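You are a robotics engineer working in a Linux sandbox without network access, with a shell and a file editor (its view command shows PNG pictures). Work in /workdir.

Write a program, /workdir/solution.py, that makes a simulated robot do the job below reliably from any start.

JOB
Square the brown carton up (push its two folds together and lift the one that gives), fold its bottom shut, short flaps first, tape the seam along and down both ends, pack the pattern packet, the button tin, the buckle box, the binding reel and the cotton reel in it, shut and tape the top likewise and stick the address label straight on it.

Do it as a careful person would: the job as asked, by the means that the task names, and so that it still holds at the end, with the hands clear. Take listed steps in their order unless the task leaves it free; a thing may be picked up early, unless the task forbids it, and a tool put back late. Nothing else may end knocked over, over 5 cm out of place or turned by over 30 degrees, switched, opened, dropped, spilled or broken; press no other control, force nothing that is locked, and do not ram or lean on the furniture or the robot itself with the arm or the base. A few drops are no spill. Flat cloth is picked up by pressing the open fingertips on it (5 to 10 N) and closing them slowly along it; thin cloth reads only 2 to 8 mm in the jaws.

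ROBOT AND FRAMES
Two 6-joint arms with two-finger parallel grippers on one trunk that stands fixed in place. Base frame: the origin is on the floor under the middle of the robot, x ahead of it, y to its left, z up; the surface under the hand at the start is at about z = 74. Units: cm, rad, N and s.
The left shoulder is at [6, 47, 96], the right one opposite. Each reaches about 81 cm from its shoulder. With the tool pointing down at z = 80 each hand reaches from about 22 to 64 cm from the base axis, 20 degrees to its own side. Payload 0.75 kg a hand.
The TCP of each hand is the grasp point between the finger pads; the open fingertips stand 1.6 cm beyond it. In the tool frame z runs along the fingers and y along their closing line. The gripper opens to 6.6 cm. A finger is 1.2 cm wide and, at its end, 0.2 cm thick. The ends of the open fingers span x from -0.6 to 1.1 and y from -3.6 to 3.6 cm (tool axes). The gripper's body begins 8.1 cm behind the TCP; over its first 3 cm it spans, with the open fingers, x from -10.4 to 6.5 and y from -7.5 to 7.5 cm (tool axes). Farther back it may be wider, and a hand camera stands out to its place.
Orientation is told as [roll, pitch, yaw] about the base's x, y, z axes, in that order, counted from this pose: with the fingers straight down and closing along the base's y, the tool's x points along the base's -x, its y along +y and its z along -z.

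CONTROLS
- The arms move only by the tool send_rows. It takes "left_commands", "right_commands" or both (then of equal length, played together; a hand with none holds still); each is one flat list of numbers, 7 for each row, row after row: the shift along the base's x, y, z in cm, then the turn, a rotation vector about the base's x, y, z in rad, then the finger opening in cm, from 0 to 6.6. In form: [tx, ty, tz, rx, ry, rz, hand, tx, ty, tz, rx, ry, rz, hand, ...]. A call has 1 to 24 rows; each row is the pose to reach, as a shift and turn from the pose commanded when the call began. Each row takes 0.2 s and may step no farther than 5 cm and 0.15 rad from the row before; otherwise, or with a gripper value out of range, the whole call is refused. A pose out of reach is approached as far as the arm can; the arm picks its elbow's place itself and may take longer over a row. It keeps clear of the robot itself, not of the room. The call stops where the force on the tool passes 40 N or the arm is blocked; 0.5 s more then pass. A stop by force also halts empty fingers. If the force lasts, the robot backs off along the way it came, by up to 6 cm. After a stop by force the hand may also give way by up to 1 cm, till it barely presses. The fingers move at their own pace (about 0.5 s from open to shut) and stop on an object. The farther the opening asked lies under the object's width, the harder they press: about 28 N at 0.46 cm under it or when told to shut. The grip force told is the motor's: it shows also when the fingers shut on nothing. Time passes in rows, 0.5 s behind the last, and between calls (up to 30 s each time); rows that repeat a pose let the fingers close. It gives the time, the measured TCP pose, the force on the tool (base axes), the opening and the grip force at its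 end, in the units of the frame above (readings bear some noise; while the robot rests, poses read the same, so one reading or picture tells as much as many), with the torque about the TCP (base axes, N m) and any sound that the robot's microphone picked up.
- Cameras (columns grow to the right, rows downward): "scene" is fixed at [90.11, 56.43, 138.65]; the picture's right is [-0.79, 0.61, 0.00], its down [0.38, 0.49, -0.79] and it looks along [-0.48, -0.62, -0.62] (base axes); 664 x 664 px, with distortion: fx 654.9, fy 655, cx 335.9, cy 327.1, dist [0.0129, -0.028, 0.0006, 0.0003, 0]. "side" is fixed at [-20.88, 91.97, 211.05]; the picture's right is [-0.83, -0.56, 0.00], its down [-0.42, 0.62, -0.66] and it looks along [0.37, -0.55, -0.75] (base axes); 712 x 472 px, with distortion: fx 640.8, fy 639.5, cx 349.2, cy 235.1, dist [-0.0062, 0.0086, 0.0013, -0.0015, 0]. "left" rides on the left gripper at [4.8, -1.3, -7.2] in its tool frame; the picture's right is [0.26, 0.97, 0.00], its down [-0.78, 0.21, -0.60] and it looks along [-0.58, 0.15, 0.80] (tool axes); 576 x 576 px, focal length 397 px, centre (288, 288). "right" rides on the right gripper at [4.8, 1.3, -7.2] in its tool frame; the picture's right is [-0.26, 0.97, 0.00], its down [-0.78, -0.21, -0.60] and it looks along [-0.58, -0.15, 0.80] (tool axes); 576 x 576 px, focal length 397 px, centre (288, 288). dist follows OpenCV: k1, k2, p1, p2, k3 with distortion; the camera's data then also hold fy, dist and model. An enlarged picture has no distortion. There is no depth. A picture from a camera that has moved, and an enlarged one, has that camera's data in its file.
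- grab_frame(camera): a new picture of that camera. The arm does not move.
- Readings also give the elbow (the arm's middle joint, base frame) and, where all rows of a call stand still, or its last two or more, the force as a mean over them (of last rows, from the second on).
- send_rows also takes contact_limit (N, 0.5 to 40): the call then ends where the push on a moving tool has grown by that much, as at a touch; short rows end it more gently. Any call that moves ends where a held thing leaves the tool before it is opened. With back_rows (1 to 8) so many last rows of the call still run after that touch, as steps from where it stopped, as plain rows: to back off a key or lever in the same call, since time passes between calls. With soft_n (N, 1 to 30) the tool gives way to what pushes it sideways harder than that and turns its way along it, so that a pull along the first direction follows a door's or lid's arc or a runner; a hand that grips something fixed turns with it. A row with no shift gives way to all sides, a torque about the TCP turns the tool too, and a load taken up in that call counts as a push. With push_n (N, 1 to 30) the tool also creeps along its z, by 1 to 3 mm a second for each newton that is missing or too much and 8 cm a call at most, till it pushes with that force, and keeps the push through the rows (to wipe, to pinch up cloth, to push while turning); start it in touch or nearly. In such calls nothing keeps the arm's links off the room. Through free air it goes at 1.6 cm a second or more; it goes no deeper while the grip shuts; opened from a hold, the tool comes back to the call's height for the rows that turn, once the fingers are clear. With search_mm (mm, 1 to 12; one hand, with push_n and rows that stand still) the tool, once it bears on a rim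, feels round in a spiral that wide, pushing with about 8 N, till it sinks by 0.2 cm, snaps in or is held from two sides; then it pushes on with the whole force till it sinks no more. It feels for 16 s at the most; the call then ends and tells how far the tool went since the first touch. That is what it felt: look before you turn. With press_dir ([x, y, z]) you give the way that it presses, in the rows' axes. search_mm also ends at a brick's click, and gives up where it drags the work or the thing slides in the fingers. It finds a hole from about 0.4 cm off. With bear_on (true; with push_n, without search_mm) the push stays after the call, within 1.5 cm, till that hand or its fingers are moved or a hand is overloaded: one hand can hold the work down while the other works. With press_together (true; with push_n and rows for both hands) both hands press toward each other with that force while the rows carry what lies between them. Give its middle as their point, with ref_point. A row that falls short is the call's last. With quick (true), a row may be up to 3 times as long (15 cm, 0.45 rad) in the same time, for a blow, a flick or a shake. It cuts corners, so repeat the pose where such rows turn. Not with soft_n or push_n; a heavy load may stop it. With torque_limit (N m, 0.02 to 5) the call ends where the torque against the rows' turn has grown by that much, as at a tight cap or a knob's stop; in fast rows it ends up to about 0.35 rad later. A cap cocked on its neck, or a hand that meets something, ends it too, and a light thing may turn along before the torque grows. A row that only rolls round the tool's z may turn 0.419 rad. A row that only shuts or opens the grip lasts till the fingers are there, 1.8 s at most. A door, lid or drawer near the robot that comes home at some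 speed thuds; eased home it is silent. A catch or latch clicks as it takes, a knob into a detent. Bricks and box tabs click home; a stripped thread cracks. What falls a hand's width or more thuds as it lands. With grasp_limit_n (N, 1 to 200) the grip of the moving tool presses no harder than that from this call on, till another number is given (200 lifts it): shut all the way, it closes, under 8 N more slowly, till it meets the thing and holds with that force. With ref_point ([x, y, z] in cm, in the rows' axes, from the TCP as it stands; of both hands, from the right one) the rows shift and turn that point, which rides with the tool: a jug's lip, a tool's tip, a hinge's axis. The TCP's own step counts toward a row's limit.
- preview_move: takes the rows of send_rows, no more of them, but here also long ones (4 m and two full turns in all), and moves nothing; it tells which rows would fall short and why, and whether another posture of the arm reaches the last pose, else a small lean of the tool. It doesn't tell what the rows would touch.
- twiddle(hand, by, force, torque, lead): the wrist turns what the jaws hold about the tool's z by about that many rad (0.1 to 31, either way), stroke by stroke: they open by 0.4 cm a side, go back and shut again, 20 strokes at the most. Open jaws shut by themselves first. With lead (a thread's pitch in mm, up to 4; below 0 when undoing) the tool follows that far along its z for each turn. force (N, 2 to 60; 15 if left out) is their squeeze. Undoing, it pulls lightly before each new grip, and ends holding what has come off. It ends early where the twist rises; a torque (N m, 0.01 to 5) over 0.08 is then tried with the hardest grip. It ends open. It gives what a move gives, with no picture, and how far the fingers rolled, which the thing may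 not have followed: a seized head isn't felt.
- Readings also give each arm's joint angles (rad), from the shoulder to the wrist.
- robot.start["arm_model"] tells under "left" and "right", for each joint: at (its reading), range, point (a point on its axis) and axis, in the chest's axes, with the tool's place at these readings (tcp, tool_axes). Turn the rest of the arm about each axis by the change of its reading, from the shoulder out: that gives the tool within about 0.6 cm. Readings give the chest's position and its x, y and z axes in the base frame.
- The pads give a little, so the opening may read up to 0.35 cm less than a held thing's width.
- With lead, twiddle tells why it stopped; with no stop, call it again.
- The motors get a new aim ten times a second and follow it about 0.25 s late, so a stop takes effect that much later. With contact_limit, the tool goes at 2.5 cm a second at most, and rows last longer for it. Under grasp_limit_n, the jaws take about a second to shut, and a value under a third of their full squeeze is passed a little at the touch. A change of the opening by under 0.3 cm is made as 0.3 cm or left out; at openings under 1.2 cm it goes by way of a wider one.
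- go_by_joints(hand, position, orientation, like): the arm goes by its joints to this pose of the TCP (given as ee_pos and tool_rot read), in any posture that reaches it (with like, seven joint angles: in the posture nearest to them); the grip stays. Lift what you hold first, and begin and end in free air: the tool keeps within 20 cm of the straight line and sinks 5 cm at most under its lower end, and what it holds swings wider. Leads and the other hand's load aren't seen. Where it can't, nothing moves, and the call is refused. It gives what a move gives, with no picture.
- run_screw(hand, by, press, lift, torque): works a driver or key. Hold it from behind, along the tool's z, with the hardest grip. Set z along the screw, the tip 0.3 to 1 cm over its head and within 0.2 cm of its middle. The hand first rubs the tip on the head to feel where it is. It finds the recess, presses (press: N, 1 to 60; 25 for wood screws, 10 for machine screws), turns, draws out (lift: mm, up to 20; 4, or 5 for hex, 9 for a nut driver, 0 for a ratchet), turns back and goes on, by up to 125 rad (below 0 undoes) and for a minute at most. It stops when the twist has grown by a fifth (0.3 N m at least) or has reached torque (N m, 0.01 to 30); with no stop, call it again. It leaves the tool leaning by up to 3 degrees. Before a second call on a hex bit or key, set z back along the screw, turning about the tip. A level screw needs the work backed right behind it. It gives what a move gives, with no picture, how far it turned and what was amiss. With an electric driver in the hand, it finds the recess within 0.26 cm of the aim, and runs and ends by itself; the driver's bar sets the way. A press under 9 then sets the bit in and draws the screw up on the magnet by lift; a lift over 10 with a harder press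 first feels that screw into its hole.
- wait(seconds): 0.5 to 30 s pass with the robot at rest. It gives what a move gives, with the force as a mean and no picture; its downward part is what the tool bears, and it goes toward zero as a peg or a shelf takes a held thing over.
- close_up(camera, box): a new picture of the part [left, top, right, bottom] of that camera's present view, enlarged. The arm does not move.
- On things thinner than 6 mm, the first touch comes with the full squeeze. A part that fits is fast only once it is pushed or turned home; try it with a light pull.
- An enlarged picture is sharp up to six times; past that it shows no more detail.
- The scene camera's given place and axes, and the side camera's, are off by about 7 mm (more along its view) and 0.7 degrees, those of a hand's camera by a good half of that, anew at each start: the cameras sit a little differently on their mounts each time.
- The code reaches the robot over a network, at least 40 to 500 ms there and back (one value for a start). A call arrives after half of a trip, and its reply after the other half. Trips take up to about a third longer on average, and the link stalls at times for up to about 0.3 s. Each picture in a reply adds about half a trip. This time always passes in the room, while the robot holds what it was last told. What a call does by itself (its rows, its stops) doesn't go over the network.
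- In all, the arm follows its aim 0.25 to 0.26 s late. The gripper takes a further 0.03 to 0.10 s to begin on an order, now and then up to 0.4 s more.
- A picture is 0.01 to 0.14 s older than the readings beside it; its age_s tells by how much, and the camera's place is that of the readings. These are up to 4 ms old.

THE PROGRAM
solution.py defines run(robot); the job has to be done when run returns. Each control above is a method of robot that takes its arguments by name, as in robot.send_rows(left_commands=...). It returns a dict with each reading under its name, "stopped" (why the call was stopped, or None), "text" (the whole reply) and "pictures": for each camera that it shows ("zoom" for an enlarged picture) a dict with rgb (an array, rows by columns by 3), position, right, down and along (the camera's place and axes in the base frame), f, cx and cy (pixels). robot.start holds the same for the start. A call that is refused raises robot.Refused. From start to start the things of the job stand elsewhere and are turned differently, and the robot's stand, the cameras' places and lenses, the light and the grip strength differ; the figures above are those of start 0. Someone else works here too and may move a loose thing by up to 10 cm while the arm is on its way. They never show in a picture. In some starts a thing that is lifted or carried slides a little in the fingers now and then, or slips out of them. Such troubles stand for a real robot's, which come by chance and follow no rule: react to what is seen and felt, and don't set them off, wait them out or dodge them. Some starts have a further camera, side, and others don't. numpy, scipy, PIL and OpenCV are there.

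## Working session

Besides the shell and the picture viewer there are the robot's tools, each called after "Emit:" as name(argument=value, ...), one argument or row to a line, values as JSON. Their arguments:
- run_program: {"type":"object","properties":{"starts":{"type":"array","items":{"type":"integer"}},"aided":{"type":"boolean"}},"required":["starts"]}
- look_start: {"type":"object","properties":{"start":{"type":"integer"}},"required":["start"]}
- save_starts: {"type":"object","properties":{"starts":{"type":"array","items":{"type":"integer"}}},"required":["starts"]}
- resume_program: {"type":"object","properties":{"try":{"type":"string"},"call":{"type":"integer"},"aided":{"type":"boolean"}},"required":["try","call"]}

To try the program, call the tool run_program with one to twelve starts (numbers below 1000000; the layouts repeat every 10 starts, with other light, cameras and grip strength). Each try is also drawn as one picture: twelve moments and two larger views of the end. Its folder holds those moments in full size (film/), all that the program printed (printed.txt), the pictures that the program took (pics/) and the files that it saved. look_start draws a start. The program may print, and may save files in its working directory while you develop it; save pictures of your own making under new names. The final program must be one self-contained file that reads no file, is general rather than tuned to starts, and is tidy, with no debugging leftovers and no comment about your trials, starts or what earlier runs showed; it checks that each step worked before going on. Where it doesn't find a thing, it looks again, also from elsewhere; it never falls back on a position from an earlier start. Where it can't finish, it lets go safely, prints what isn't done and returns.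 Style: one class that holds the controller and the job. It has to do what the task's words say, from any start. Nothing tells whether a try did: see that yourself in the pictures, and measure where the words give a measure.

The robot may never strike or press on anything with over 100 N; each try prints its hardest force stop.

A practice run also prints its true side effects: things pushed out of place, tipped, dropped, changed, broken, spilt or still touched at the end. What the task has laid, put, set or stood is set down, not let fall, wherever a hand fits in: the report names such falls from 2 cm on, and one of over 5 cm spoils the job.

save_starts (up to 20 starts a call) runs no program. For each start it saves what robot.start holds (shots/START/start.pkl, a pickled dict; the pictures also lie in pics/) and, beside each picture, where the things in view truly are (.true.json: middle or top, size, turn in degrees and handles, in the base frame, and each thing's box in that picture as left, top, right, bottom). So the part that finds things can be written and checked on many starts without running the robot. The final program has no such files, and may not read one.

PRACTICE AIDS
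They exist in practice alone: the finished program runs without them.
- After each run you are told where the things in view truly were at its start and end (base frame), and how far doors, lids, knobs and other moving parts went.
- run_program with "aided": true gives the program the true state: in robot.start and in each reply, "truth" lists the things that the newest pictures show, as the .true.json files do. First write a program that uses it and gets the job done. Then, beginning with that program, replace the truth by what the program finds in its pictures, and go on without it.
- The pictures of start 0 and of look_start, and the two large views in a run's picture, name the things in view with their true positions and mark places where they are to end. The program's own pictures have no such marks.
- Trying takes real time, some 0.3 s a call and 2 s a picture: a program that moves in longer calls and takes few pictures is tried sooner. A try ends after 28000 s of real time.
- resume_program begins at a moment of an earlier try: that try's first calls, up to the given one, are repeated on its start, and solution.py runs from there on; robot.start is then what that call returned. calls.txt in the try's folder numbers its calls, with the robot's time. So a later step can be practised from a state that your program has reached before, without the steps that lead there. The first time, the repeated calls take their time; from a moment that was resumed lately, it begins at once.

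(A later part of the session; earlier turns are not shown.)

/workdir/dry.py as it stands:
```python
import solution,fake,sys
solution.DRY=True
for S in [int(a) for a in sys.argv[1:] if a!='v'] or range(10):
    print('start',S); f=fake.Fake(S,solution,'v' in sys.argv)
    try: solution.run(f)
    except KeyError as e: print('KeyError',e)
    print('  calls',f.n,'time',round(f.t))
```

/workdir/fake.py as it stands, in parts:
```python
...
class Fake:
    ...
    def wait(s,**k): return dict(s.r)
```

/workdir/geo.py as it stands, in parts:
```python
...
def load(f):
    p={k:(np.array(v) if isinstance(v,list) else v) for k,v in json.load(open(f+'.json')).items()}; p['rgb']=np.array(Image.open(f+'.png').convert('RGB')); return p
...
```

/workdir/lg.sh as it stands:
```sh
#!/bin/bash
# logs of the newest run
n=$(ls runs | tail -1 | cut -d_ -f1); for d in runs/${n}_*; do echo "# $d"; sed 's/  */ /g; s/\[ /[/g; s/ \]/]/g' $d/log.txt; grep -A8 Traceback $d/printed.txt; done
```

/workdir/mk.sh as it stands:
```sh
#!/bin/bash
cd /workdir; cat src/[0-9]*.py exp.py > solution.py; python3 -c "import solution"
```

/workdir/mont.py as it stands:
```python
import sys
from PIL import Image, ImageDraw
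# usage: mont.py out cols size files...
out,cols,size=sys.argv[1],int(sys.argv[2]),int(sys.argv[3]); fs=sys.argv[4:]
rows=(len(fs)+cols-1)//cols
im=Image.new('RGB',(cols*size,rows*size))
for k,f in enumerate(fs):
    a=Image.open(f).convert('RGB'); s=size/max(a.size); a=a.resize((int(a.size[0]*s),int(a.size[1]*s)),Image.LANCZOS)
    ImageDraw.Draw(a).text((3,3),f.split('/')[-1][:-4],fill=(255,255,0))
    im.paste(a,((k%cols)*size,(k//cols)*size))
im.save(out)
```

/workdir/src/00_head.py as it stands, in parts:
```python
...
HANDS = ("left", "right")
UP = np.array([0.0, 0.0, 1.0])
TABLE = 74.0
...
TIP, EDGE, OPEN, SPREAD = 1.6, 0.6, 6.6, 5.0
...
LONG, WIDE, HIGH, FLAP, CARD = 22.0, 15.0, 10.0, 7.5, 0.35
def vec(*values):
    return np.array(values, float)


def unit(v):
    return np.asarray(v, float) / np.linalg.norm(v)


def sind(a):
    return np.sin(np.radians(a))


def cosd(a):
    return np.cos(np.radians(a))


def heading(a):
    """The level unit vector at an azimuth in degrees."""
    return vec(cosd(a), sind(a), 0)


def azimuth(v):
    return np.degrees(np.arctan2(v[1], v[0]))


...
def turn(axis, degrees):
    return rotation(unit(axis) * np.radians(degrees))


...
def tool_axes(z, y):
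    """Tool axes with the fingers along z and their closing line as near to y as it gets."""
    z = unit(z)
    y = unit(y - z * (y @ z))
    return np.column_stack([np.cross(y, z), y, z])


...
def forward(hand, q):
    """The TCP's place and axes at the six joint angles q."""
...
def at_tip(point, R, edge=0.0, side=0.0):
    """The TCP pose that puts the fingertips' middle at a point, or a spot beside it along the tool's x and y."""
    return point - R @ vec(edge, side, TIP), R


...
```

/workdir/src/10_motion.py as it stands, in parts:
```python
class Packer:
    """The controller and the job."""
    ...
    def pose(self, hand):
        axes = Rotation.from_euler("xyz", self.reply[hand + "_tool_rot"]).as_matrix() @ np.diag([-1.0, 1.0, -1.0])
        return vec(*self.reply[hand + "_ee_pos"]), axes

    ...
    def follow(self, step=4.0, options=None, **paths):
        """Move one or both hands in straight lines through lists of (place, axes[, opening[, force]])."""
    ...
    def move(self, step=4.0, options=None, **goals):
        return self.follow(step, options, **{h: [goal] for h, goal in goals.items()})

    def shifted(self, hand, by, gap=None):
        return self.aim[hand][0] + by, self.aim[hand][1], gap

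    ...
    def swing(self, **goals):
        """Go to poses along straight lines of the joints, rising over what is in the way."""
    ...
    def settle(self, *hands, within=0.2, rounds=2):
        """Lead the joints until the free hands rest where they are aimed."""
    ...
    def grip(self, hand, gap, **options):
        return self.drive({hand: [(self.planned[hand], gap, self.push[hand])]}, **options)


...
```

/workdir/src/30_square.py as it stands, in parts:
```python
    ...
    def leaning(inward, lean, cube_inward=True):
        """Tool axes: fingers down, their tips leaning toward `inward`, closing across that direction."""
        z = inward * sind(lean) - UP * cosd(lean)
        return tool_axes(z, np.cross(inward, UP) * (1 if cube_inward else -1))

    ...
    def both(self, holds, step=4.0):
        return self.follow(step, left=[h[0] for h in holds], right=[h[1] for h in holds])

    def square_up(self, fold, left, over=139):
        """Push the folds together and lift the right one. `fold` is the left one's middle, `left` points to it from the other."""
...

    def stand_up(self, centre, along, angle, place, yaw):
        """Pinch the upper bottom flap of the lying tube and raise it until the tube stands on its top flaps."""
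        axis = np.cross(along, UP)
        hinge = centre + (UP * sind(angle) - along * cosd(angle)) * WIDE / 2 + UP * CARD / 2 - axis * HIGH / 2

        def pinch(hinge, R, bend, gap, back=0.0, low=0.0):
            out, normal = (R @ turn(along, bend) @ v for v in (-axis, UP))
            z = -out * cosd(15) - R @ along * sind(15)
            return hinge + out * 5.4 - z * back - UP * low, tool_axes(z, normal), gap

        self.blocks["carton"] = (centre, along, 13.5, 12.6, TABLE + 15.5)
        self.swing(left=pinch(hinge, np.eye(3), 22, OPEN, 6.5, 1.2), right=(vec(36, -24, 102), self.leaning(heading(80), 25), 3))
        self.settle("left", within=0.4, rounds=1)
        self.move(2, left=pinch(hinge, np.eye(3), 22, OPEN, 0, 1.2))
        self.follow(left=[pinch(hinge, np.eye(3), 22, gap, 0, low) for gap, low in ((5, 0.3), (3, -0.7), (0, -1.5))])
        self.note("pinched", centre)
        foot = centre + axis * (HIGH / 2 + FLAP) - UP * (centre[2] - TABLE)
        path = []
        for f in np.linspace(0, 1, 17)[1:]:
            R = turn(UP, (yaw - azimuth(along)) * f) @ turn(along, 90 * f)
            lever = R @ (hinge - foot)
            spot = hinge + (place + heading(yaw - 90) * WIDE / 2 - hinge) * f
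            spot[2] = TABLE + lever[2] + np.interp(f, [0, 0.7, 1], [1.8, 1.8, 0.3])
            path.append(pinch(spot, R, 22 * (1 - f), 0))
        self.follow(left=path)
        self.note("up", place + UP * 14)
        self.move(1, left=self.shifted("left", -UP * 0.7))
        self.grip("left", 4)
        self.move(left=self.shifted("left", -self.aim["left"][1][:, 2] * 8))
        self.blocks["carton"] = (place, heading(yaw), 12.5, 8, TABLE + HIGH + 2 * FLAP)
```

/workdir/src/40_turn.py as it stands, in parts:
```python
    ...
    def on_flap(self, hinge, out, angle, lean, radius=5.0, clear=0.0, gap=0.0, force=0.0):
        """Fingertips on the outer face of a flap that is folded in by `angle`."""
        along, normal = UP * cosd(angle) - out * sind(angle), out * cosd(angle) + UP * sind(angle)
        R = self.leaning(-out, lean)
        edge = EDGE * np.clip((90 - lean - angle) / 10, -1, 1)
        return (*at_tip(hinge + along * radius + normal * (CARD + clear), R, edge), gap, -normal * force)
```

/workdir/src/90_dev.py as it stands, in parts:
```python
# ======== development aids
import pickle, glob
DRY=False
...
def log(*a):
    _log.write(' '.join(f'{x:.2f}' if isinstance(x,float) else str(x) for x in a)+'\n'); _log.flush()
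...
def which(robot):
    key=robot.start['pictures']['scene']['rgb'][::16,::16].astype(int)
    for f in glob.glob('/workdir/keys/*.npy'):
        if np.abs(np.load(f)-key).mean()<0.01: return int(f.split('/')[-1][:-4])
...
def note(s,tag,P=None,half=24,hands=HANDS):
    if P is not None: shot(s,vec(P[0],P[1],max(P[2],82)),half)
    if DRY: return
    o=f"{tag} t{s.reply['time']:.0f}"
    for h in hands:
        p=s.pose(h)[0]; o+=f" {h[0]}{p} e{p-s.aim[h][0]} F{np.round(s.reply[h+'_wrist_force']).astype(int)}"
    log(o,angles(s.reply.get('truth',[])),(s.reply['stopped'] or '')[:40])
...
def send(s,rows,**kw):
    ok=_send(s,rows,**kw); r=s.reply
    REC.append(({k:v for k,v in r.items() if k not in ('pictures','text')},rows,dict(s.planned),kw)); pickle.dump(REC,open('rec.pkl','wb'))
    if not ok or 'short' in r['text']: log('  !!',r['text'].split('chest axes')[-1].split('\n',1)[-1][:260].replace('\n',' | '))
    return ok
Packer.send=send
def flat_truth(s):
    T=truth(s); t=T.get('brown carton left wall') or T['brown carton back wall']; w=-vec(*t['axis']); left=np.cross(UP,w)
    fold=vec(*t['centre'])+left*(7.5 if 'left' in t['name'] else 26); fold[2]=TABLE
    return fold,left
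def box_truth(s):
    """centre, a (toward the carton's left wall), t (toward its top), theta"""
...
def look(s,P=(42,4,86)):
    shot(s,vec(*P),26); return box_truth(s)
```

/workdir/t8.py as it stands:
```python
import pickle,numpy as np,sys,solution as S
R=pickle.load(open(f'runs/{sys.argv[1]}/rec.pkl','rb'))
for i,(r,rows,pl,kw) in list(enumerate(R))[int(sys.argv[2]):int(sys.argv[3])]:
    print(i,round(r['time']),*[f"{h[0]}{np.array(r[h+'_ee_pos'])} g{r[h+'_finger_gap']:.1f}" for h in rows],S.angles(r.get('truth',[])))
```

```bash
cd /workdir && ./lg.sh | cut -c1-220 | grep -v "^lifted"; python3 mont.py v/m.png 3 330 $(ls runs/027_start15/pics/*zoom.png | tail -6)
```

```text
# runs/027_start15
start 15
free t26 l[36.9 25.7 82.7] e[-0.3 -0.2 -0.4] F[5 -2 -4] r[37.2 -17. 92.9] e[-0.1 0.1 0.3] F[5 4 -2] th=74 B[f0 l0] T[b0 l0 r-0] C=[37.0, 7.1, 74.2] y-91 t0 
pinched t36 l[26.9 3.6 91.4] e[-0.1 0.4 -1.1] F[-1 0 -4] r[35.8 -23.9 102.1] e[-0.2 0.1 0.1] F[1 1 -4] th=68 B[f0 b-12 l0] T[b0 l0 r-0] C=[35.8, 8.4, 75.0] y-92 t6 
up t40 l[46.1 8. 98.7] e[0.1 0.2 1.5] F[-8 6 12] r[35.8 -23.9 102.2] e[-0.2 0.1 0.2] F[1 0 -3] th=66 B[f0 b4 l0 r-0] T[b2] C=[30.3, 9.3, 87.0] y-68 t92 
stood t43 l[45.2 9.6 102.3] e[-0. -0.1 -1.9] F[0 0 -2] r[35.9 -23.9 102.2] e[-0.1 0.1 0.2] F[0 1 -2] th=66 B[f0 b1 l0 r-0] T[b1] C=[30.3, 9.3, 86.6] y-68 t90 
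[38.1 9.1 86.6] [-0.4 0.9 0.] [-0. -0. -1.] 65.70
90 t52 l[33.2 14.8 92.7] e[-0.6 0.3 -0.6] F[-6 5 2] r[42.5 3.2 92.6] e[0.1 -0.4 -0.8] F[-8 -11 1] th=32 B[f0 b1 l1 r0] T[l-0] C=[31.7, 5.8, 86.6] y-8 t90 
 !! stops so far: 1, the hardest at 42 N | stopped in row 6 (left hand): the force on the tool passed its limit at 42 N (the readings are from after the stop); the commanded pose is now the measured one
150 t55 l[33.3 14. 92.3] e[0. 0. 0.] F[0 0 -1] r[42.6 2.8 92.2] e[0. 0. 0.] F[-9 -11 -2] th=30 B[f0 b1 l1 r1] T[l-1] C=[31.7, 4.8, 86.7] y-5 t90 stopped in row 6 (left hand): the force 
free t58 l[34.3 20.9 101.3] e[0.3 -0.4 0.] F[5 -4 0] r[42.4 -2.5 100.8] e[0.2 0.6 -0.5] F[10 8 2] th=56 B[f0 b1 l1 r0] T[r-0] C=[32.5, 1.1, 86.6] y-20 t90 
# runs/027_start25
start 25
free t30 l[37.1 25.7 82.5] e[-0.1 -0.1 -0.6] F[5 -2 -4] r[36.8 -17.2 92.7] e[-0.2 -0.1 0.2] F[5 5 -1] th=73 B[f0 b0 l0 r-0] T[b0 l0] C=[37.2, 7.1, 74.2] y-91 t0 
pinched t44 l[26.7 3. 91.3] e[-0.3 0.1 -1.3] F[0 0 -5] r[35.8 -24.1 102.1] e[-0.2 -0.1 0.1] F[2 0 -3] th=71 B[f0 b-11 l0 r-0] T[b0] C=[36.3, 7.6, 74.9] y-91 t5 
up t49 l[45.9 7.7 99.] e[-0.1 -0.1 1.8] F[-6 7 17] r[35.8 -24.1 102.2] e[-0.2 -0.1 0.2] F[2 1 -2] th=67 B[f0 b5 l0 r-1] T[b2] C=[29.9, 8.9, 87.2] y-68 t92 
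stood t54 l[44.7 9.1 101.8] e[-0.5 -0.6 -2.4] F[0 -1 -3] r[35.9 -24.1 102.3] e[-0.1 -0.1 0.3] F[1 1 -2] th=67 B[f0 b1 l0 r-1] T[b1] C=[29.7, 8.9, 86.6] y-68 t90 
[37.4 8.8 86.6] [-0.4 0.9 0.] [-0. -0. -1.] 66.70
90 t66 l[32.7 14.7 92.7] e[-0.5 0.4 -0.7] F[-5 6 4] r[41.8 2.7 92.6] e[0.2 -0.6 -0.8] F[-8 -11 1] th=32 B[f-0 b1 l1 r-0] T[l-1] C=[31.0, 5.6, 86.6] y-9 t90 
 !! stops so far: 1, the hardest at 44 N | stopped in row 6 (left hand): the force on the tool passed its limit at 44 N (the readings are from after the stop); the commanded pose is now the measured one
150 t69 l[32.9 13.8 92.5] e[0. 0. 0.] F[-3 3 -1] r[41.9 2.3 92.2] e[0. 0. 0.] F[-8 -10 -2] th=33 B[f-0 b1 l1 r-0] T[l-1] C=[31.0, 3.6, 86.7] y-1 t90 stopped in row 6 (left hand): the force 
free t73 l[33.6 20.8 101.] e[0.1 -0.3 -0.3] F[4 -2 -1] r[41.6 -2.8 100.7] e[0.2 0.6 -0.5] F[8 8 1] th=58 B[f0 b1 l1 r-0] T[r-0] C=[32.0, 0.6, 86.6] y-23 t90 
```

View /workdir/v/m.png

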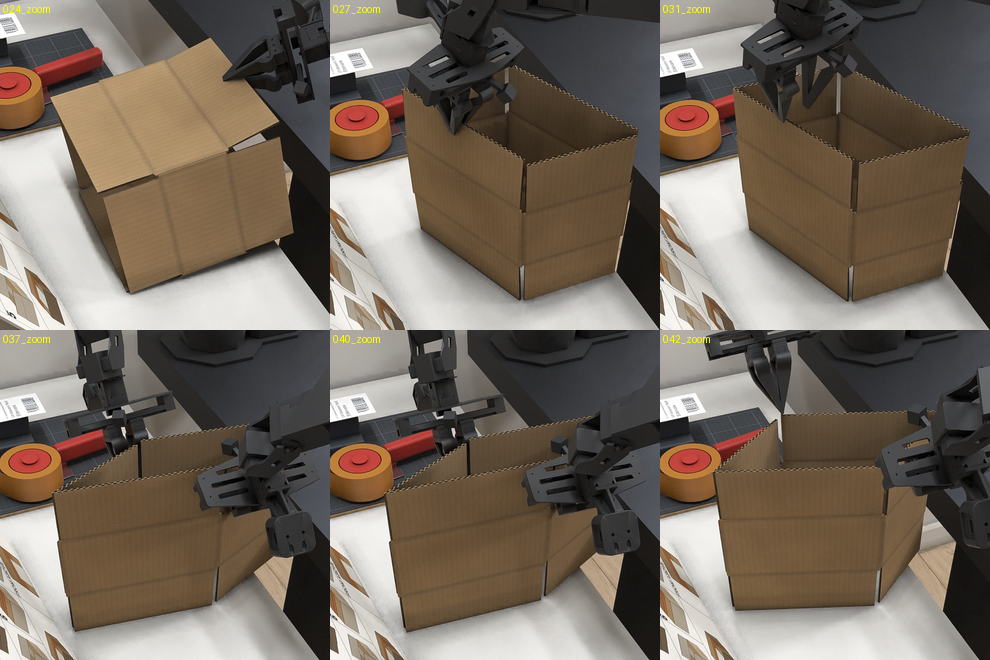

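```bash
cd /workdir
python3 - <<'E'
s=open('src/30_square.py').read()
a=s.index('    def stand_up(')
s=s[:a]+'''    def stand_up(self, centre, along, angle, place, yaw):
        """Pinch the upper bottom flap of the lying tube and raise it until the tube stands on its top flaps."""
        axis = np.cross(along, UP)
        hinge = centre + (UP * sind(angle) - along * cosd(angle)) * WIDE / 2 + UP * CARD / 2 - axis * HIGH / 2
        lever = UP * (WIDE + CARD) - axis * (HIGH + FLAP)

        def pinch(hinge, R, gap, back=0.0):
            z = R @ (axis * cosd(15) - along * sind(15))
            return hinge - R @ axis * 5.0 - z * back, tool_axes(z, R @ UP), gap

        self.blocks["carton"] = (centre, along, 13.5, 12.6, TABLE + 15.5)
        R = turn(along, 20)
        self.swing(left=pinch(hinge - UP * 0.8, R, OPEN, 7), right=(vec(32, -22, 106), self.leaning(heading(yaw), 20), 0))
        self.settle("left", within=0.4, rounds=1)
        self.move(2, left=pinch(hinge - UP * 0.8, R, OPEN))
        self.follow(left=[pinch(hinge + UP * dz, R, gap) for dz, gap in ((0, 5), (1, 3), (2, 0), (3, 0))])
        self.note("pinched", centre)
        path = []
        for f in np.linspace(0, 1, 15):
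            R = turn(UP, (yaw - azimuth(along)) * f) @ turn(along, 20 + 70 * f)
            spot = hinge + (place + heading(yaw - 90) * WIDE / 2 - hinge) * f
            spot[2] = TABLE + (R @ lever)[2] + np.interp(f, [0, 0.8, 1], [2.5, 2.5, 2.0])
            path.append(pinch(spot, R, 0))
        self.follow(left=path)
        self.note("up", place + UP * 14)
        self.move(1, left=self.shifted("left", -UP * 1.0))
        self.note("set")
        self.blocks["carton"] = (place, heading(yaw), 12.5, 8, TABLE + HIGH + 2 * FLAP)

    def true_up(self, centre, along, angle, over):
        """While the left hand holds the far wall, hook the right wall and bend the tube past square."""
        across = np.cross(along, UP)
        corner = centre + (across * sind(angle) - along * cosd(angle)) * WIDE / 2 - along * LONG / 2
        corner[2] = TABLE + HIGH + 2 * FLAP - 2.7
        R = self.leaning(along, 15)

        def hook(angle, clear, up=0.0):
            side, normal = along * cosd(angle) - across * sind(angle), along * sind(angle) + across * cosd(angle)
            return (*at_tip(corner + side * 12 + normal * (2.0 + clear) + UP * up, R), 0)

        self.move(right=hook(angle, 2.0, 5.5))
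        self.follow(2, right=[hook(angle, 2.0)] + [hook(a, 0) for a in np.linspace(angle, over, 8)])
        self.note("bent", centre)
        self.follow(2, right=[hook(a, 0) for a in np.linspace(over, 78, 7)] + [hook(78, 0, 6)])
        self.note("let", centre)
        self.grip("left", 4)
        self.move(left=self.shifted("left", UP * 8 + along * 4), right=self.shifted("right", UP * 2 - along * 8))
'''
open('src/30_square.py','w').write(s)
E
cat > exp.py <<'E'
def run(robot):
    S=which(robot); log('start',S); s=Packer(robot)
    fold,left=flat_truth(s)
    s.square_up(fold,left,139)
    c,a,t,th=box_truth(s) if not DRY else (vec(37.3,5,81.6),vec(0,1,0),vec(1,0,0),74)
    spot=vec(40,4,74)
    s.stand_up(c,unit(a*vec(1,1,0)),th,spot,105)
    c,a,t,th=box_truth(s) if not DRY else (spot+UP*12.6,heading(105),-UP,66)
    s.true_up(c,unit(a*vec(1,1,0)),th,{15:112,25:122,35:132}[S])
    s.note('stood',spot+UP*14)
    c,a,t,th=box_truth(s) if not DRY else (spot+UP*12.6,heading(105),-UP,88)
    if t[2]>-0.9: return
    a=unit(a*vec(1,1,0)); n=np.cross(-UP,a); o=a*sind(th)+n*cosd(th); rim=c+UP*4.7
    def sh(angle,lean,**k): return [s.on_flap(rim+a*11*g,o*g,angle,lean,gap=6.0,**k) for g in (1,-1)]
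    p=sh(0,50,clear=4.5,radius=6); s.swing(left=p[0][:3],right=p[1][:3])
    s.both([sh(0,50,clear=1.5,radius=6)])
    s.settle(*HANDS,rounds=1)
    s.both([sh(p,np.interp(p,[0,90,140],[50,30,25]),force=4,radius=6) for p in range(0,31,10)],1.5); s.note('30')
    s.both([sh(p,np.interp(p,[0,90,140],[50,30,25]),force=4,radius=5.5) for p in range(40,91,10)],1.5); s.note('90',spot+UP*18)
    s.both([sh(p,np.interp(p,[0,90,140],[50,30,25]),force=4) for p in range(100,131,10)],1.5); s.note('130',spot+UP*18)
    s.both([sh(p,30) for p in (120,100,80,60)]+[sh(50,35,clear=7)],1.5); s.note('free',spot+UP*18)
E
./mk.sh; python3 dry.py 15 | cut -c1-200
```

```text
start 15
  call 19 true_up:376  r: w58.9 room0.55 q4 1.40 jump0.30 q=[0.86, 0.67, 0.67, 0.22, 1.65, 2.2]
  calls 29 time 69
```

Emit:
run_program(
  starts=[15,25,35],
  aided=true,
)

```text
start 15: the program ran to its end; ended at 69 s after 41 calls; force stops 0; side effects: none; picture: runs/028_start15/film.png
truly, at the start (base frame, cm): brown carton middle [37.2, 15.5, 74.2], turned -90.0 degrees; pattern packet middle [43.7, 44.4, 75.9], turned 98.0 degrees; brown carton inside top [32.7, 15.5, 81.8], turned -90.0 degrees; button tin middle [53.2, 40.4, 76.1], turned 94.0 degrees; buckle box middle [52.6, 49.4, 76.0], turned 86.0 degrees; binding reel middle [61.7, 41.0, 76.0], turned 94.0 degrees; cotton reel middle [61.2, 50.0, 77.4], turned 94.0 degrees; address label middle [51.3, -39.7, 82.4], turned -91.0 degrees; brown carton back wall middle [37.1, 0.5, 75.1], turned to 178.0 degrees (shut 90.0, open 0.0); brown carton back bottom flap middle [28.2, 0.5, 75.1], turned to 0.0 degrees (shut 90.0, open 0.0); brown carton back top flap middle [46.0, 0.4, 75.1], turned to 0.0 degrees (shut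 90.0, open 0.0); brown carton front bottom flap middle [28.3, 15.5, 74.2], turned to 0.0 degrees (shut 90.0, open 0.0); brown carton left wall middle [37.2, 19.0, 74.8], turned to 2.0 degrees (shut 90.0, open 0.0); brown carton front top flap middle [46.1, 15.4, 74.2], turned to 0.0 degrees (shut 90.0, open 0.0); brown carton left bottom flap middle [28.7, 19.0, 74.8], turned to 0.0 degrees (shut 90.0, open 0.0); brown carton left top flap middle [45.7, 18.9, 74.8], turned to 0.0 degrees (shut 90.0, open 0.0)
truly, at the end (base frame, cm): brown carton middle [33.9, -0.7, 86.6], turned 15.0 degrees; pattern packet middle [43.7, 44.4, 75.9], turned 98.0 degrees; brown carton inside top [32.0, 6.7, 91.1], turned 15.0 degrees; button tin middle [53.2, 40.4, 76.1], turned 94.0 degrees; buckle box middle [52.6, 49.4, 76.0], turned 86.0 degrees; binding reel middle [61.7, 41.0, 76.0], turned 94.0 degrees; cotton reel middle [61.2, 50.0, 77.4], turned 94.0 degrees; address label middle [51.3, -39.7, 82.4], turned -91.0 degrees; brown carton back bottom flap middle [40.0, 13.4, 95.5], turned to -1.0 degrees (shut 90.0, open 0.0); brown carton front bottom flap middle [34.0, -0.8, 95.5], turned to -1.2 degrees (shut 90.0, open 0.0); brown carton back wall middle [40.0, 13.3, 86.6], turned to 129.3 degrees (shut 90.0, open 0.0); brown carton right bottom flap middle [47.7, 9.1, 95.1], turned to 1.4 degrees (shut 90.0, open 0.0); brown carton left bottom flap middle [26.3, 3.5, 95.1], turned to 1.4 degrees (shut 90.0, open 0.0); brown carton right wall middle [47.8, 9.1, 86.6], turned to 50.7 degrees (shut 90.0, open 0.0); brown carton left wall middle [26.2, 3.6, 86.6], turned to 50.7 degrees (shut 90.0, open 0.0); brown carton back top flap middle [40.0, 13.4, 77.8], turned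 to -0.6 degrees (shut 90.0, open 0.0)
truly, parts that move: brown carton back wall turns from 90 (shut) to 0 (open) degrees: 178 at the start, 45 to 178 on the way, 129.3 at the end; brown carton back bottom flap turns from 90 (shut) to 0 (open) degrees: 0 at the start, -8.7 to 4.5 on the way, -1 at the end; brown carton back top flap turns from 90 (shut) to 0 (open) degrees: 0 at the start, -1.4 to 7.1 on the way, -0.6 at the end; brown carton front bottom flap turns from 90 (shut) to 0 (open) degrees: 0 at the start, -2.5 to 0 on the way, -1.2 at the end; brown carton left wall turns from 90 (shut) to 0 (open) degrees: 2 at the start, 2 to 135 on the way, 50.7 at the end; brown carton front top flap turns from 90 (shut) to 0 (open) degrees: 0 at the start, 0 to 0.9 on the way, 0.9 at the end; brown carton left bottom flap turns from 90 (shut) to 0 (open) degrees: 0 at the start, 0 to 6.7 on the way, 1.4 at the end; brown carton left top flap turns from 90 (shut) to 0 (open) degrees: 0 at the start, -1.4 to 0 on the way, -1.3 at the end

start 25: the program ran to its end; ended at 85 s after 41 calls; force stops 0; side effects: none; picture: runs/028_start25/film.png
truly, at the start (base frame, cm): brown carton middle [37.2, 15.5, 74.2], turned -90.0 degrees; pattern packet middle [43.7, 44.4, 75.9], turned 98.0 degrees; brown carton inside top [32.7, 15.5, 81.8], turned -90.0 degrees; button tin middle [53.1, 40.5, 76.1], turned 94.0 degrees; buckle box middle [52.6, 49.5, 76.0], turned 86.0 degrees; binding reel middle [61.7, 41.0, 76.0], turned 94.0 degrees; cotton reel middle [61.2, 50.0, 77.4], turned 94.0 degrees; address label middle [51.3, -39.7, 82.4], turned -91.0 degrees; brown carton back wall middle [37.1, 0.5, 75.1], turned to 178.0 degrees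 (shut 90.0, open 0.0); brown carton back bottom flap middle [28.2, 0.6, 75.1], turned to 0.0 degrees (shut 90.0, open 0.0); brown carton back top flap middle [46.0, 0.4, 75.1], turned to 0.0 degrees (shut 90.0, open 0.0); brown carton front bottom flap middle [28.3, 15.5, 74.2], turned to 0.0 degrees (shut 90.0, open 0.0); brown carton left wall middle [37.2, 19.0, 74.8], turned to 2.0 degrees (shut 90.0, open 0.0); brown carton front top flap middle [46.1, 15.4, 74.2], turned to 0.0 degrees (shut 90.0, open 0.0); brown carton left bottom flap middle [28.7, 19.1, 74.8], turned to 0.0 degrees (shut 90.0, open 0.0); brown carton left top flap middle [45.7, 18.9, 74.8], turned to 0.0 degrees (shut 90.0, open 0.0)
truly, at the end (base frame, cm): brown carton middle [33.8, -1.0, 86.6], turned -6.0 degrees; pattern packet middle [43.7, 44.4, 75.9], turned 98.0 degrees; brown carton inside top [34.5, 6.6, 91.1], turned -6.0 degrees; button tin middle [53.1, 40.5, 76.1], turned 94.0 degrees; buckle box middle [52.6, 49.5, 76.0], turned 86.0 degrees; binding reel middle [61.7, 41.0, 76.0], turned 94.0 degrees; cotton reel middle [61.2, 50.0, 77.4], turned 94.0 degrees; address label middle [51.3, -39.7, 82.4], turned -91.0 degrees; brown carton back bottom flap middle [43.3, 11.0, 95.5], turned to -1.2 degrees (shut 90.0, open 0.0); brown carton front bottom flap middle [33.8, -1.1, 95.5], turned to -1.0 degrees (shut 90.0, open 0.0); brown carton right bottom flap middle [49.6, 3.8, 95.1], turned to 0.8 degrees (shut 90.0, open 0.0); brown carton left bottom flap middle [27.5, 6.2, 95.1], turned to 1.1 degrees (shut 90.0, open 0.0); brown carton back wall middle [43.3, 11.0, 86.6], turned to 123.6 degrees (shut 90.0, open 0.0); brown carton right wall middle [49.6, 3.8, 86.6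], turned to 56.4 degrees (shut 90.0, open 0.0); brown carton left wall middle [27.5, 6.2, 86.6], turned to 56.4 degrees (shut 90.0, open 0.0); brown carton back top flap middle [43.3, 11.0, 77.8], turned to -0.2 degrees (shut 90.0, open 0.0)
truly, parts that move: brown carton back wall turns from 90 (shut) to 0 (open) degrees: 178 at the start, 45 to 178 on the way, 123.6 at the end; brown carton back bottom flap turns from 90 (shut) to 0 (open) degrees: 0 at the start, -7.9 to 4.3 on the way, -1.2 at the end; brown carton back top flap turns from 90 (shut) to 0 (open) degrees: 0 at the start, -3.3 to 6.3 on the way, -0.2 at the end; brown carton front bottom flap turns from 90 (shut) to 0 (open) degrees: 0 at the start, -2.9 to 0 on the way, -1 at the end; brown carton left wall turns from 90 (shut) to 0 (open) degrees: 2 at the start, 2 to 135 on the way, 56.4 at the end; brown carton front top flap turns from 90 (shut) to 0 (open) degrees: 0 at the start, 0 to 2.9 on the way, 2.9 at the end; brown carton left bottom flap turns from 90 (shut) to 0 (open) degrees: 0 at the start, 0 to 7.4 on the way, 1.1 at the end; brown carton left top flap turns from 90 (shut) to 0 (open) degrees: 0 at the start, -1.4 to 0 on the way, -1.4 at the end

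start 35: the program ran to its end; ended at 79 s after 42 calls; force stops 0; side effects: none; picture: runs/028_start35/film.png
truly, at the start (base frame, cm): brown carton middle [37.2, 15.5, 74.2], turned -90.0 degrees; pattern packet middle [43.7, 44.4, 75.9], turned 98.0 degrees; brown carton inside top [32.7, 15.5, 81.8], turned -90.0 degrees; button tin middle [53.2, 40.4, 76.1], turned 94.0 degrees; buckle box middle [52.6, 49.4, 76.0], turned 86.0 degrees; binding reel middle [61.7, 41.0, 76.0], turned 94.0 degrees; cotton reel middle [61.2, 50.0, 77.4], turned 94.0 degrees; address label middle [51.3, -39.7, 82.4], turned -91.0 degrees; brown carton back bottom flap middle [28.2, 0.5, 75.1], turned to 0.0 degrees (shut 90.0, open 0.0); brown carton back wall middle [37.1, 0.5, 75.1], turned to 178.0 degrees (shut 90.0, open 0.0); brown carton back top flap middle [46.0, 0.4, 75.1], turned to 0.0 degrees (shut 90.0, open 0.0); brown carton front bottom flap middle [28.3, 15.5, 74.2], turned to 0.0 degrees (shut 90.0, open 0.0); brown carton left bottom flap middle [28.7, 19.0, 74.8], turned to 0.0 degrees (shut 90.0, open 0.0); brown carton left wall middle [37.2, 19.0, 74.8], turned to 2.0 degrees (shut 90.0, open 0.0); brown carton front top flap middle [46.1, 15.4, 74.2], turned to 0.0 degrees (shut 90.0, open 0.0); brown carton left top flap middle [45.7, 18.9, 74.8], turned to 0.0 degrees (shut 90.0, open 0.0)
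truly, at the end (base frame, cm): brown carton middle [36.6, -1.7, 86.6], turned 9.0 degrees; pattern packet middle [43.7, 44.4, 75.9], turned 98.0 degrees; brown carton inside top [35.3, 5.9, 91.1], turned 9.0 degrees; button tin middle [53.2, 40.4, 76.1], turned 94.0 degrees; buckle box middle [52.6, 49.4, 76.0], turned 86.0 degrees; binding reel middle [61.7, 41.0, 76.0], turned 94.0 degrees; cotton reel middle [61.2, 50.0, 77.4], turned 94.0 degrees; address label middle [51.3, -39.7, 82.4], turned -91.0 degrees; brown carton front bottom flap middle [36.6, -1.8, 95.5], turned to -1.1 degrees (shut 90.0, open 0.0); brown carton back bottom flap middle [43.8, 11.9, 95.5], turned to -1.3 degrees (shut 90.0, open 0.0); brown carton left bottom flap middle [29.2, 3.3, 95.1], turned to 1.4 degrees (shut 90.0, open 0.0); brown carton right bottom flap middle [51.1, 6.8, 95.1], turned to 1.3 degrees (shut 90.0, open 0.0); brown carton back wall middle [43.8, 11.8, 86.6], turned to 128.4 degrees (shut 90.0, open 0.0); brown carton left wall middle [29.2, 3.3, 86.6], turned to 51.6 degrees (shut 90.0, open 0.0); brown carton right wall middle [51.2, 6.8, 86.6], turned to 51.6 degrees (shut 90.0, open 0.0); brown carton front top flap middle [36.6, -1.8, 77.8], turned to -0.8 degrees (shut 90.0, open 0.0)
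truly, parts that move: brown carton back bottom flap turns from 90 (shut) to 0 (open) degrees: 0 at the start, -8 to 3.7 on the way, -1.3 at the end; brown carton back wall turns from 90 (shut) to 0 (open) degrees: 178 at the start, 45 to 178 on the way, 128.4 at the end; brown carton back top flap turns from 90 (shut) to 0 (open) degrees: 0 at the start, 0 to 7.5 on the way, 0.6 at the end; brown carton front bottom flap turns from 90 (shut) to 0 (open) degrees: 0 at the start, -1.7 to 0.1 on the way, -1.1 at the end; brown carton left bottom flap turns from 90 (shut) to 0 (open) degrees: 0 at the start, 0 to 3 on the way, 1.4 at the end; brown carton left wall turns from 90 (shut) to 0 (open) degrees: 2 at the start, 2 to 135 on the way, 51.6 at the end; brown carton front top flap turns from 90 (shut) to 0 (open) degrees: 0 at the start, -0.8 to 2.5 on the way, -0.8 at the end; brown carton left top flap turns from 90 (shut) to 0 (open) degrees: 0 at the start, -1.5 to 0 on the way, -1.5 at the end
```

```bash
cd /workdir && ./lg.sh | cut -c1-220 | grep -v "^lifted"; python3 mont.py v/m.png 4 300 $(ls runs/028_start15/pics/*zoom.png | tail -8)
```

```text
# runs/028_start15
start 15
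free t26 l[36.9 25.7 82.7] e[-0.3 -0.2 -0.3] F[5 -2 -4] r[37.1 -17. 92.9] e[-0.1 0.1 0.3] F[6 4 -2] th=74 B[f0 l0] T[b0 l0 r-0] C=[37.2, 7.2, 74.2] y-91 t0 
pinched t37 l[26.9 3.6 92.3] e[-0.4 0.3 -1.5] F[0 0 -4] r[32.1 -22.1 106.2] e[0.1 -0.1 0.2] F[2 0 -3] th=72 B[f0 b-9 l0] T[b0 l0 r-0] C=[35.5, 7.8, 75.5] y-91 t8 
up t41 l[46.7 5.9 98.8] e[-0.5 -0. 0.3] F[-8 8 8] r[32.1 -22. 106.3] e[0.1 -0. 0.3] F[2 0 -2] th=65 B[f0 b3 l0 r-0] T[b1] C=[31.0, 8.9, 87.0] y-74 t92 
set t42 l[47.2 6. 98.8] e[-0. 0.1 1.3] F[3 0 20] r[32.1 -22. 106.3] e[0.1 -0. 0.3] F[1 1 -1] th=66 B[f0 b4 l0 r-0] T[b3] C=[31.4, 8.9, 87.2] y-74 t92 
 !! : [[1.0, 0.0, 0.0003], [0.0, 1.0, -0.0001], [-0.0003, 0.0001, 1.0]]
bent t47 l[47.2 6. 98.8] e[-0. 0.1 1.3] F[-4 5 15] r[38.8 -10. 97.9] e[-0.4 -0.1 0.] F[8 10 2] th=109 B[f-0 b3 l0 r-5] T[r-0] C=[34.4, -2.0, 86.8] y-73 t91 
let t50 l[47.2 6. 98.8] e[-0. 0.1 1.3] F[-2 4 14] r[37.6 -3.7 104.2] e[-0.1 -0.7 0.3] F[-9 -10 -5] th=83 B[f-1 b3 l0 r-2] T[b7] C=[31.7, 4.3, 86.9] y-73 t91 
stood t52 l[45.7 9.2 102.7] e[-0.5 -0.5 -2.8] F[0 -1 -3] r[40.1 -10.7 105.6] e[0.2 -0.1 -0.2] F[10 8 4] th=83 B[f-1 b1 l0 r-2] T[b1] C=[31.2, 4.1, 86.6] y-73 t90 
30 t62 l[35. 14.6 97.] e[-0.7 -0.3 -0.4] F[-7 7 1] r[42. -4.2 97.] e[0.3 -0.3 -0.5] F[-6 -8 -1] th=49 B[f-2 b-2 l7 r6] T[l-1] C=[30.8, 3.8, 86.6] y-41 t90 
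90 t64 l[35.8 10.8 93.1] e[-0.5 -0.1 -0.2] F[-3 4 9] r[41.4 -0.7 92.1] e[0.4 -0.8 -1.3] F[-7 -11 1] th=24 B[f-1 b-1 l1 r2] T[r-0] C=[28.1, 3.1, 86.6] y-15 t90 
130 t65 l[35.9 10.7 93.1] e[-0.2 -1.5 3.] F[-5 3 33] r[41.6 -0.7 91.9] e[0.3 0.5 1.9] F[1 2 19] th=23 B[f-1 b-1 l2 r2] T[r-0] C=[28.1, 3.2, 86.6] y-15 t90 
free t69 l[35. 17.3 100.9] e[-0.1 -0.7 -0.4] F[6 -5 1] r[42.5 -6.4 100.3] e[0.3 0.6 -1.] F[9 8 1] th=51 B[f-1 b-1 l1 r1] T[b-1] C=[33.9, -0.7, 86.6] y15 t90 
# runs/028_start25
start 25
free t30 l[37.1 25.7 82.5] e[-0.1 -0.1 -0.6] F[5 -2 -4] r[36.8 -17.2 92.7] e[-0.2 -0.1 0.2] F[5 5 -1] th=73 B[f0 b0 l0 r-0] T[b0 l0] C=[37.2, 7.1, 74.2] y-91 t0 
pinched t44 l[27. 3. 92.4] e[-0.3 0.2 -1.3] F[0 0 -5] r[32. -22.1 106.2] e[-0. -0.1 0.2] F[2 0 -2] th=71 B[f0 b-8 l0 r-0] T[b0] C=[35.2, 7.8, 75.8] y-91 t9 
up t49 l[46.8 5.8 98.9] e[-0.4 -0.1 0.4] F[-8 9 6] r[32. -22.1 106.3] e[-0. -0.1 0.3] F[0 1 -2] th=67 B[f0 b3 l0 r-0] T[b2] C=[30.9, 8.7, 87.3] y-73 t92 
set t51 l[47. 5.7 98.8] e[-0.2 -0.3 1.3] F[3 -2 17] r[32. -22.1 106.3] e[-0. -0.1 0.3] F[1 1 -1] th=67 B[f0 b4 l0 r-0] T[b3] C=[31.2, 8.4, 87.1] y-73 t92 
 !! : [[1.0, 0.0, 0.0002], [0.0, 1.0, 0.0001], [-0.0002, -0.0001, 1.0]]
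bent t57 l[47.2 5.7 98.8] e[-0. -0.2 1.2] F[0 1 15] r[39.8 -11.7 97.8] e[-0.4 0.1 -0.] F[7 9 2] th=118 B[f-2 b3 l0 r-7] T[r-0] C=[35.6, -3.6, 86.8] y-73 t91 
let t60 l[47.2 5.7 98.7] e[-0. -0.2 1.2] F[1 2 15] r[37.4 -3.6 104.2] e[-0.1 -0.5 0.3] F[-8 -11 -5] th=84 B[f-2 b3 l0 r-2] T[b6] C=[31.6, 4.0, 86.9] y-73 t91 
stood t64 l[45.7 9.2 103.] e[-0.4 -0.6 -2.5] F[0 -2 -3] r[39.9 -10.9 105.6] e[0.2 -0.1 -0.2] F[10 9 3] th=84 B[f-1 b1 l0 r-2] T[b1] C=[31.3, 3.9, 86.6] y-73 t90 
30 t75 l[35.3 14.5 97.] e[-0.5 -0.3 -0.4] F[-7 8 0] r[42.1 -4.5 96.9] e[0.5 -0.4 -0.5] F[-5 -10 0] th=50 B[f-3 b-3 l7 r7] T[l-1] C=[31.1, 3.6, 86.6] y-42 t90 
90 t78 l[36.2 10.6 93.2] e[-0.4 -0.2 -0.1] F[-5 6 7] r[40.9 -0.7 92.] e[-0.1 -0.6 -1.3] F[-9 -10 1] th=29 B[f-1 b-1 l2 r2] T[b-1] C=[29.8, 1.3, 86.6] y-6 t90 
130 t80 l[36.4 10.4 93.2] e[0. -1.7 3.1] F[-2 1 32] r[41. -0.7 91.9] e[-0.2 0.6 1.8] F[-1 1 19] th=27 B[f-1 b-1 l2 r2] T[b-3] C=[29.8, 1.3, 86.6] y-6 t90 
free t84 l[35.3 17.2 101.] e[0. -0.7 -0.3] F[5 -5 1] r[42.5 -6.8 100.4] e[0.2 0.4 -0.9] F[10 8 2] th=56 B[f-1 b-1 l1 r1] T[b-0] C=[33.8, -1.0, 86.6] y-6 t90 
# runs/028_start35
start 35
free t29 l[36.8 25.9 82.6] e[-0.3 0. -0.5] F[5 -3 -4] r[36.7 -17.1 92.5] e[-0.4 -0.1 0.] F[4 3 -3] th=71 B[f0 b0 l0] T[f1 l0 r0] C=[37.4, 7.8, 74.2] y-91 t0 
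pinched t41 l[27.4 3.3 91.9] e[-0.3 0.2 -1.6] F[0 -1 -5] r[31.9 -22.1 106.1] e[-0.1 -0.1 0.1] F[0 -1 -3] th=68 B[f0 b-8 l0] T[f2 b0 r0] C=[35.5, 8.5, 75.6] y-91 t8 
up t46 l[47. 6.1 98.4] e[-0.3 0.2 -0.1] F[-7 8 8] r[31.9 -22.1 106.2] e[-0.1 -0.1 0.2] F[0 1 -3] th=66 B[f0 b3 l0 r-0] T[b1] C=[31.1, 9.1, 87.0] y-73 t92 
set t47 l[47.5 6.2 98.4] e[0.2 0.3 0.9] F[4 1 18] r[31.9 -22.1 106.3] e[-0.1 -0.1 0.3] F[1 0 -3] th=66 B[f0 b3 l0 r-0] T[b3] C=[31.5, 9.2, 87.2] y-73 t92 
 !! : [[1.0, 0.0, 0.0003], [0.0, 1.0, -0.0001], [-0.0003, 0.0001, 1.0]]
bent t54 l[47.4 6.2 98.3] e[0.1 0.2 0.8] F[0 2 17] r[41.1 -12.5 97.7] e[-1. 0.3 -0.1] F[-2 2 -2] th=123 B[f-2 b2 l0 r-10] T[r0] C=[36.9, -4.2, 86.7] y-73 t90 
let t58 l[47.5 6.2 98.3] e[0.2 0.3 0.8] F[0 3 16] r[37.6 -3. 103.9] e[-0.2 -0.5 0.1] F[-10 -11 -5] th=83 B[f-2 b2 l0 r-2] T[b8] C=[31.9, 4.5, 86.8] y-72 t91 
stood t61 l[45.9 9.3 102.4] e[-0.2 -0.4 -3.1] F[3 -4 -3] r[40.3 -10.4 105.4] e[0.1 -0.2 -0.5] F[10 10 4] th=83 B[f-1 b1 l0 r-2] T[b1] C=[31.6, 4.4, 86.6] y-72 t90 
30 t70 l[35.7 14.9 96.9] e[-0.3 -0.3 -0.5] F[-4 5 -1] r[41.8 -3.2 96.9] e[-0.4 0.2 -0.5] F[-7 -7 -1] th=48 B[f-0 b-1 l3 r1] T[r0] C=[29.1, 2.5, 86.6] y-29 t90 
90 t72 l[36.3 11. 93.1] e[-0.5 -0.3 -0.2] F[-5 5 7] r[41.6 -0.3 92.] e[0.1 -0.9 -1.3] F[-8 -11 0] th=24 B[f-1 b-1 l2 r1] T[r0] C=[28.8, 3.3, 86.6] y-13 t90 
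130 t74 l[36.4 10.8 93.1] e[-0.1 -1.8 3.] F[-4 4 35] r[41.7 -0.3 91.9] e[0. 0.4 1.8] F[-2 0 19] th=22 B[f-1 b-1 l2 r1] T[r0] C=[28.8, 3.3, 86.6] y-13 t90 
free t78 l[35.4 17.7 100.9] e[-0. -0.8 -0.4] F[6 -4 1] r[42.9 -6.2 100.4] e[0.2 0.4 -0.9] F[10 8 1] th=52 B[f-1 b-1 l1 r1] T[f-1] C=[36.6, -1.7, 86.6] y9 t90 
```

View /workdir/v/m.png

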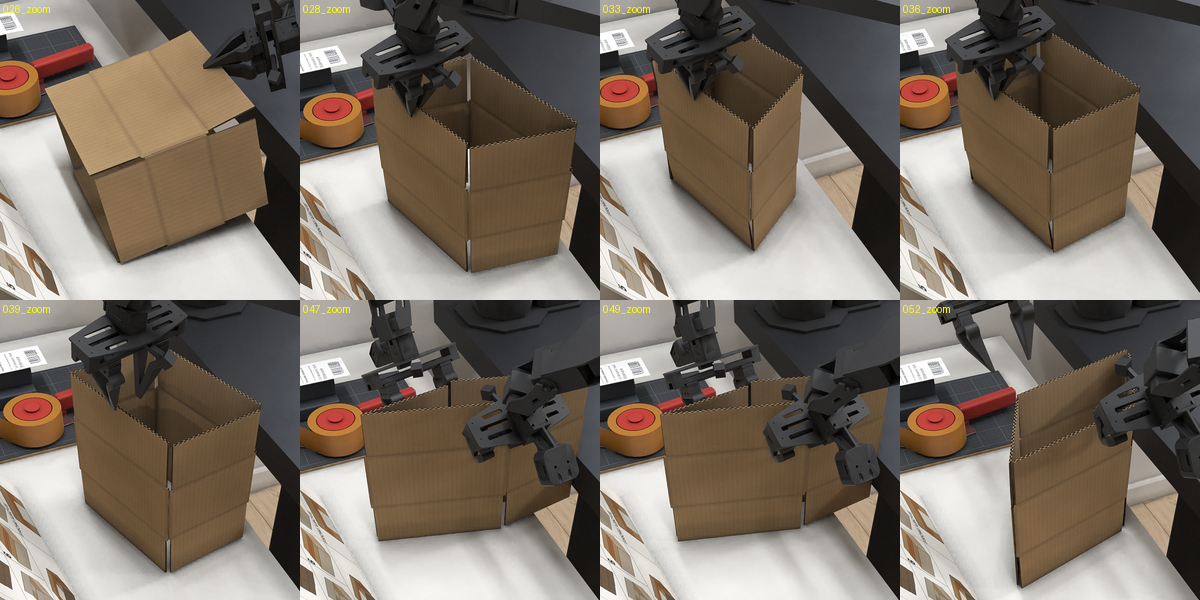

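```bash
cd /workdir
cat >> src/90_dev.py <<'E'
def resumed(robot,*runs):
    s=Packer(robot); t=robot.start['time']
    for run in runs:
        for r,rows,pl,kw,*st in pickle.load(open(f'/workdir/runs/{run}/rec.pkl','rb')):
            if r['time']>t+0.05: break
            for h,path in rows.items():
                s.sent[h]=path[-1][:2]; s.gap[h]=path[-1][2]; s.planned[h]=pl[h]; s.aim[h]=forward(h,pl[h])
            if st: s.__dict__.update(st[0])
    return s
E
python3 - <<'E'
s=open('src/90_dev.py').read()
s=s.replace("rows,dict(s.planned),kw));","rows,dict(s.planned),kw,copy.deepcopy({k:v for k,v in s.__dict__.items() if k not in ('robot','reply','_fixed')})));").replace("import pickle, glob","import pickle, glob, copy")
s=s.replace("if not ok or 'short' in r['text']: log('  !!',r['text'].split('chest axes')[-1].split('\\n',1)[-1][:260].replace('\\n',' | '))",
 "odd=[k[:60]+':'+str(v)[:60] for k,v in r.items() if ('reach' in k or 'sound' in k or 'clear' in k or 'short' in k) and v]\n    if not ok or odd: log('  !!',(r['stopped'] or '')[:90],*odd)")
open('src/90_dev.py','w').write(s)
for f in ('t8.py',):
    s=open(f).read().replace("(r,rows,pl,kw)","(r,rows,pl,kw,*_)"); open(f,'w').write(s)
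E
grep -n "5[0-6]\.[0-9] s" runs/028_start15/calls.txt; python3 - <<'E'
import pickle
R=pickle.load(open('/workdir/runs/028_start15/rec.pkl','rb'))
ks=set()
for r in R: ks|=set(r[0])
print([k for k in ks if not k.startswith(('left_','right_'))])
for r in R:
    for k in r[0]:
        if 'short' in k or 'reach' in k: print(r[0]['time'],k,r[0][k])
E
cat > exp.py <<'E'
def run(robot):
    s=resumed(robot,'028_start15'); c,a,t,th=look(s); spot=c
    s.blocks["carton"] = (c, a, 12.5, 8, TABLE + HIGH + 2 * FLAP)
    a=unit(a*vec(1,1,0)); n=np.cross(-UP,a); o=a*sind(th)+n*cosd(th); rim=c+UP*4.7
    def sh(angle,lean,**k): return [s.on_flap(rim+a*11*g,o*g,angle,lean,gap=6.0,**k) for g in (1,-1)]
    p=sh(0,50,clear=4.5,radius=6); s.swing(left=p[0][:3],right=p[1][:3])
    s.both([sh(0,50,clear=1.5,radius=6)])
    s.settle(*HANDS,rounds=1); s.note('near',spot+UP*10,16)
    for d in (0.8,0.2,-0.3,-0.8,-1.3,-1.8):
        s.both([sh(0,50,clear=d,radius=6)]); s.note(str(d))
        if d<0: s.reply=robot.wait(seconds=2); s.note('  w',spot+UP*10 if d in(-0.3,-1.3) else None,16)
E
./mk.sh
```

```text
27:27 50.1 s send_rows
28:28 50.2 s close_up
29:29 51.3 s send_rows
30:30 52.5 s send_rows
31:31 52.6 s close_up
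['right hand out of reach, approached as far as the arm can', "right joints allow a turn about the tool's z of", 'chest position', 'stopped', 'truth', 'chest axes', 'time', "left joints allow a turn about the tool's z of"]
44.2 right hand out of reach, approached as far as the arm can row 6 (row 6: the arm is stretched; short by 0.6 cm and 0.0 rad)
```

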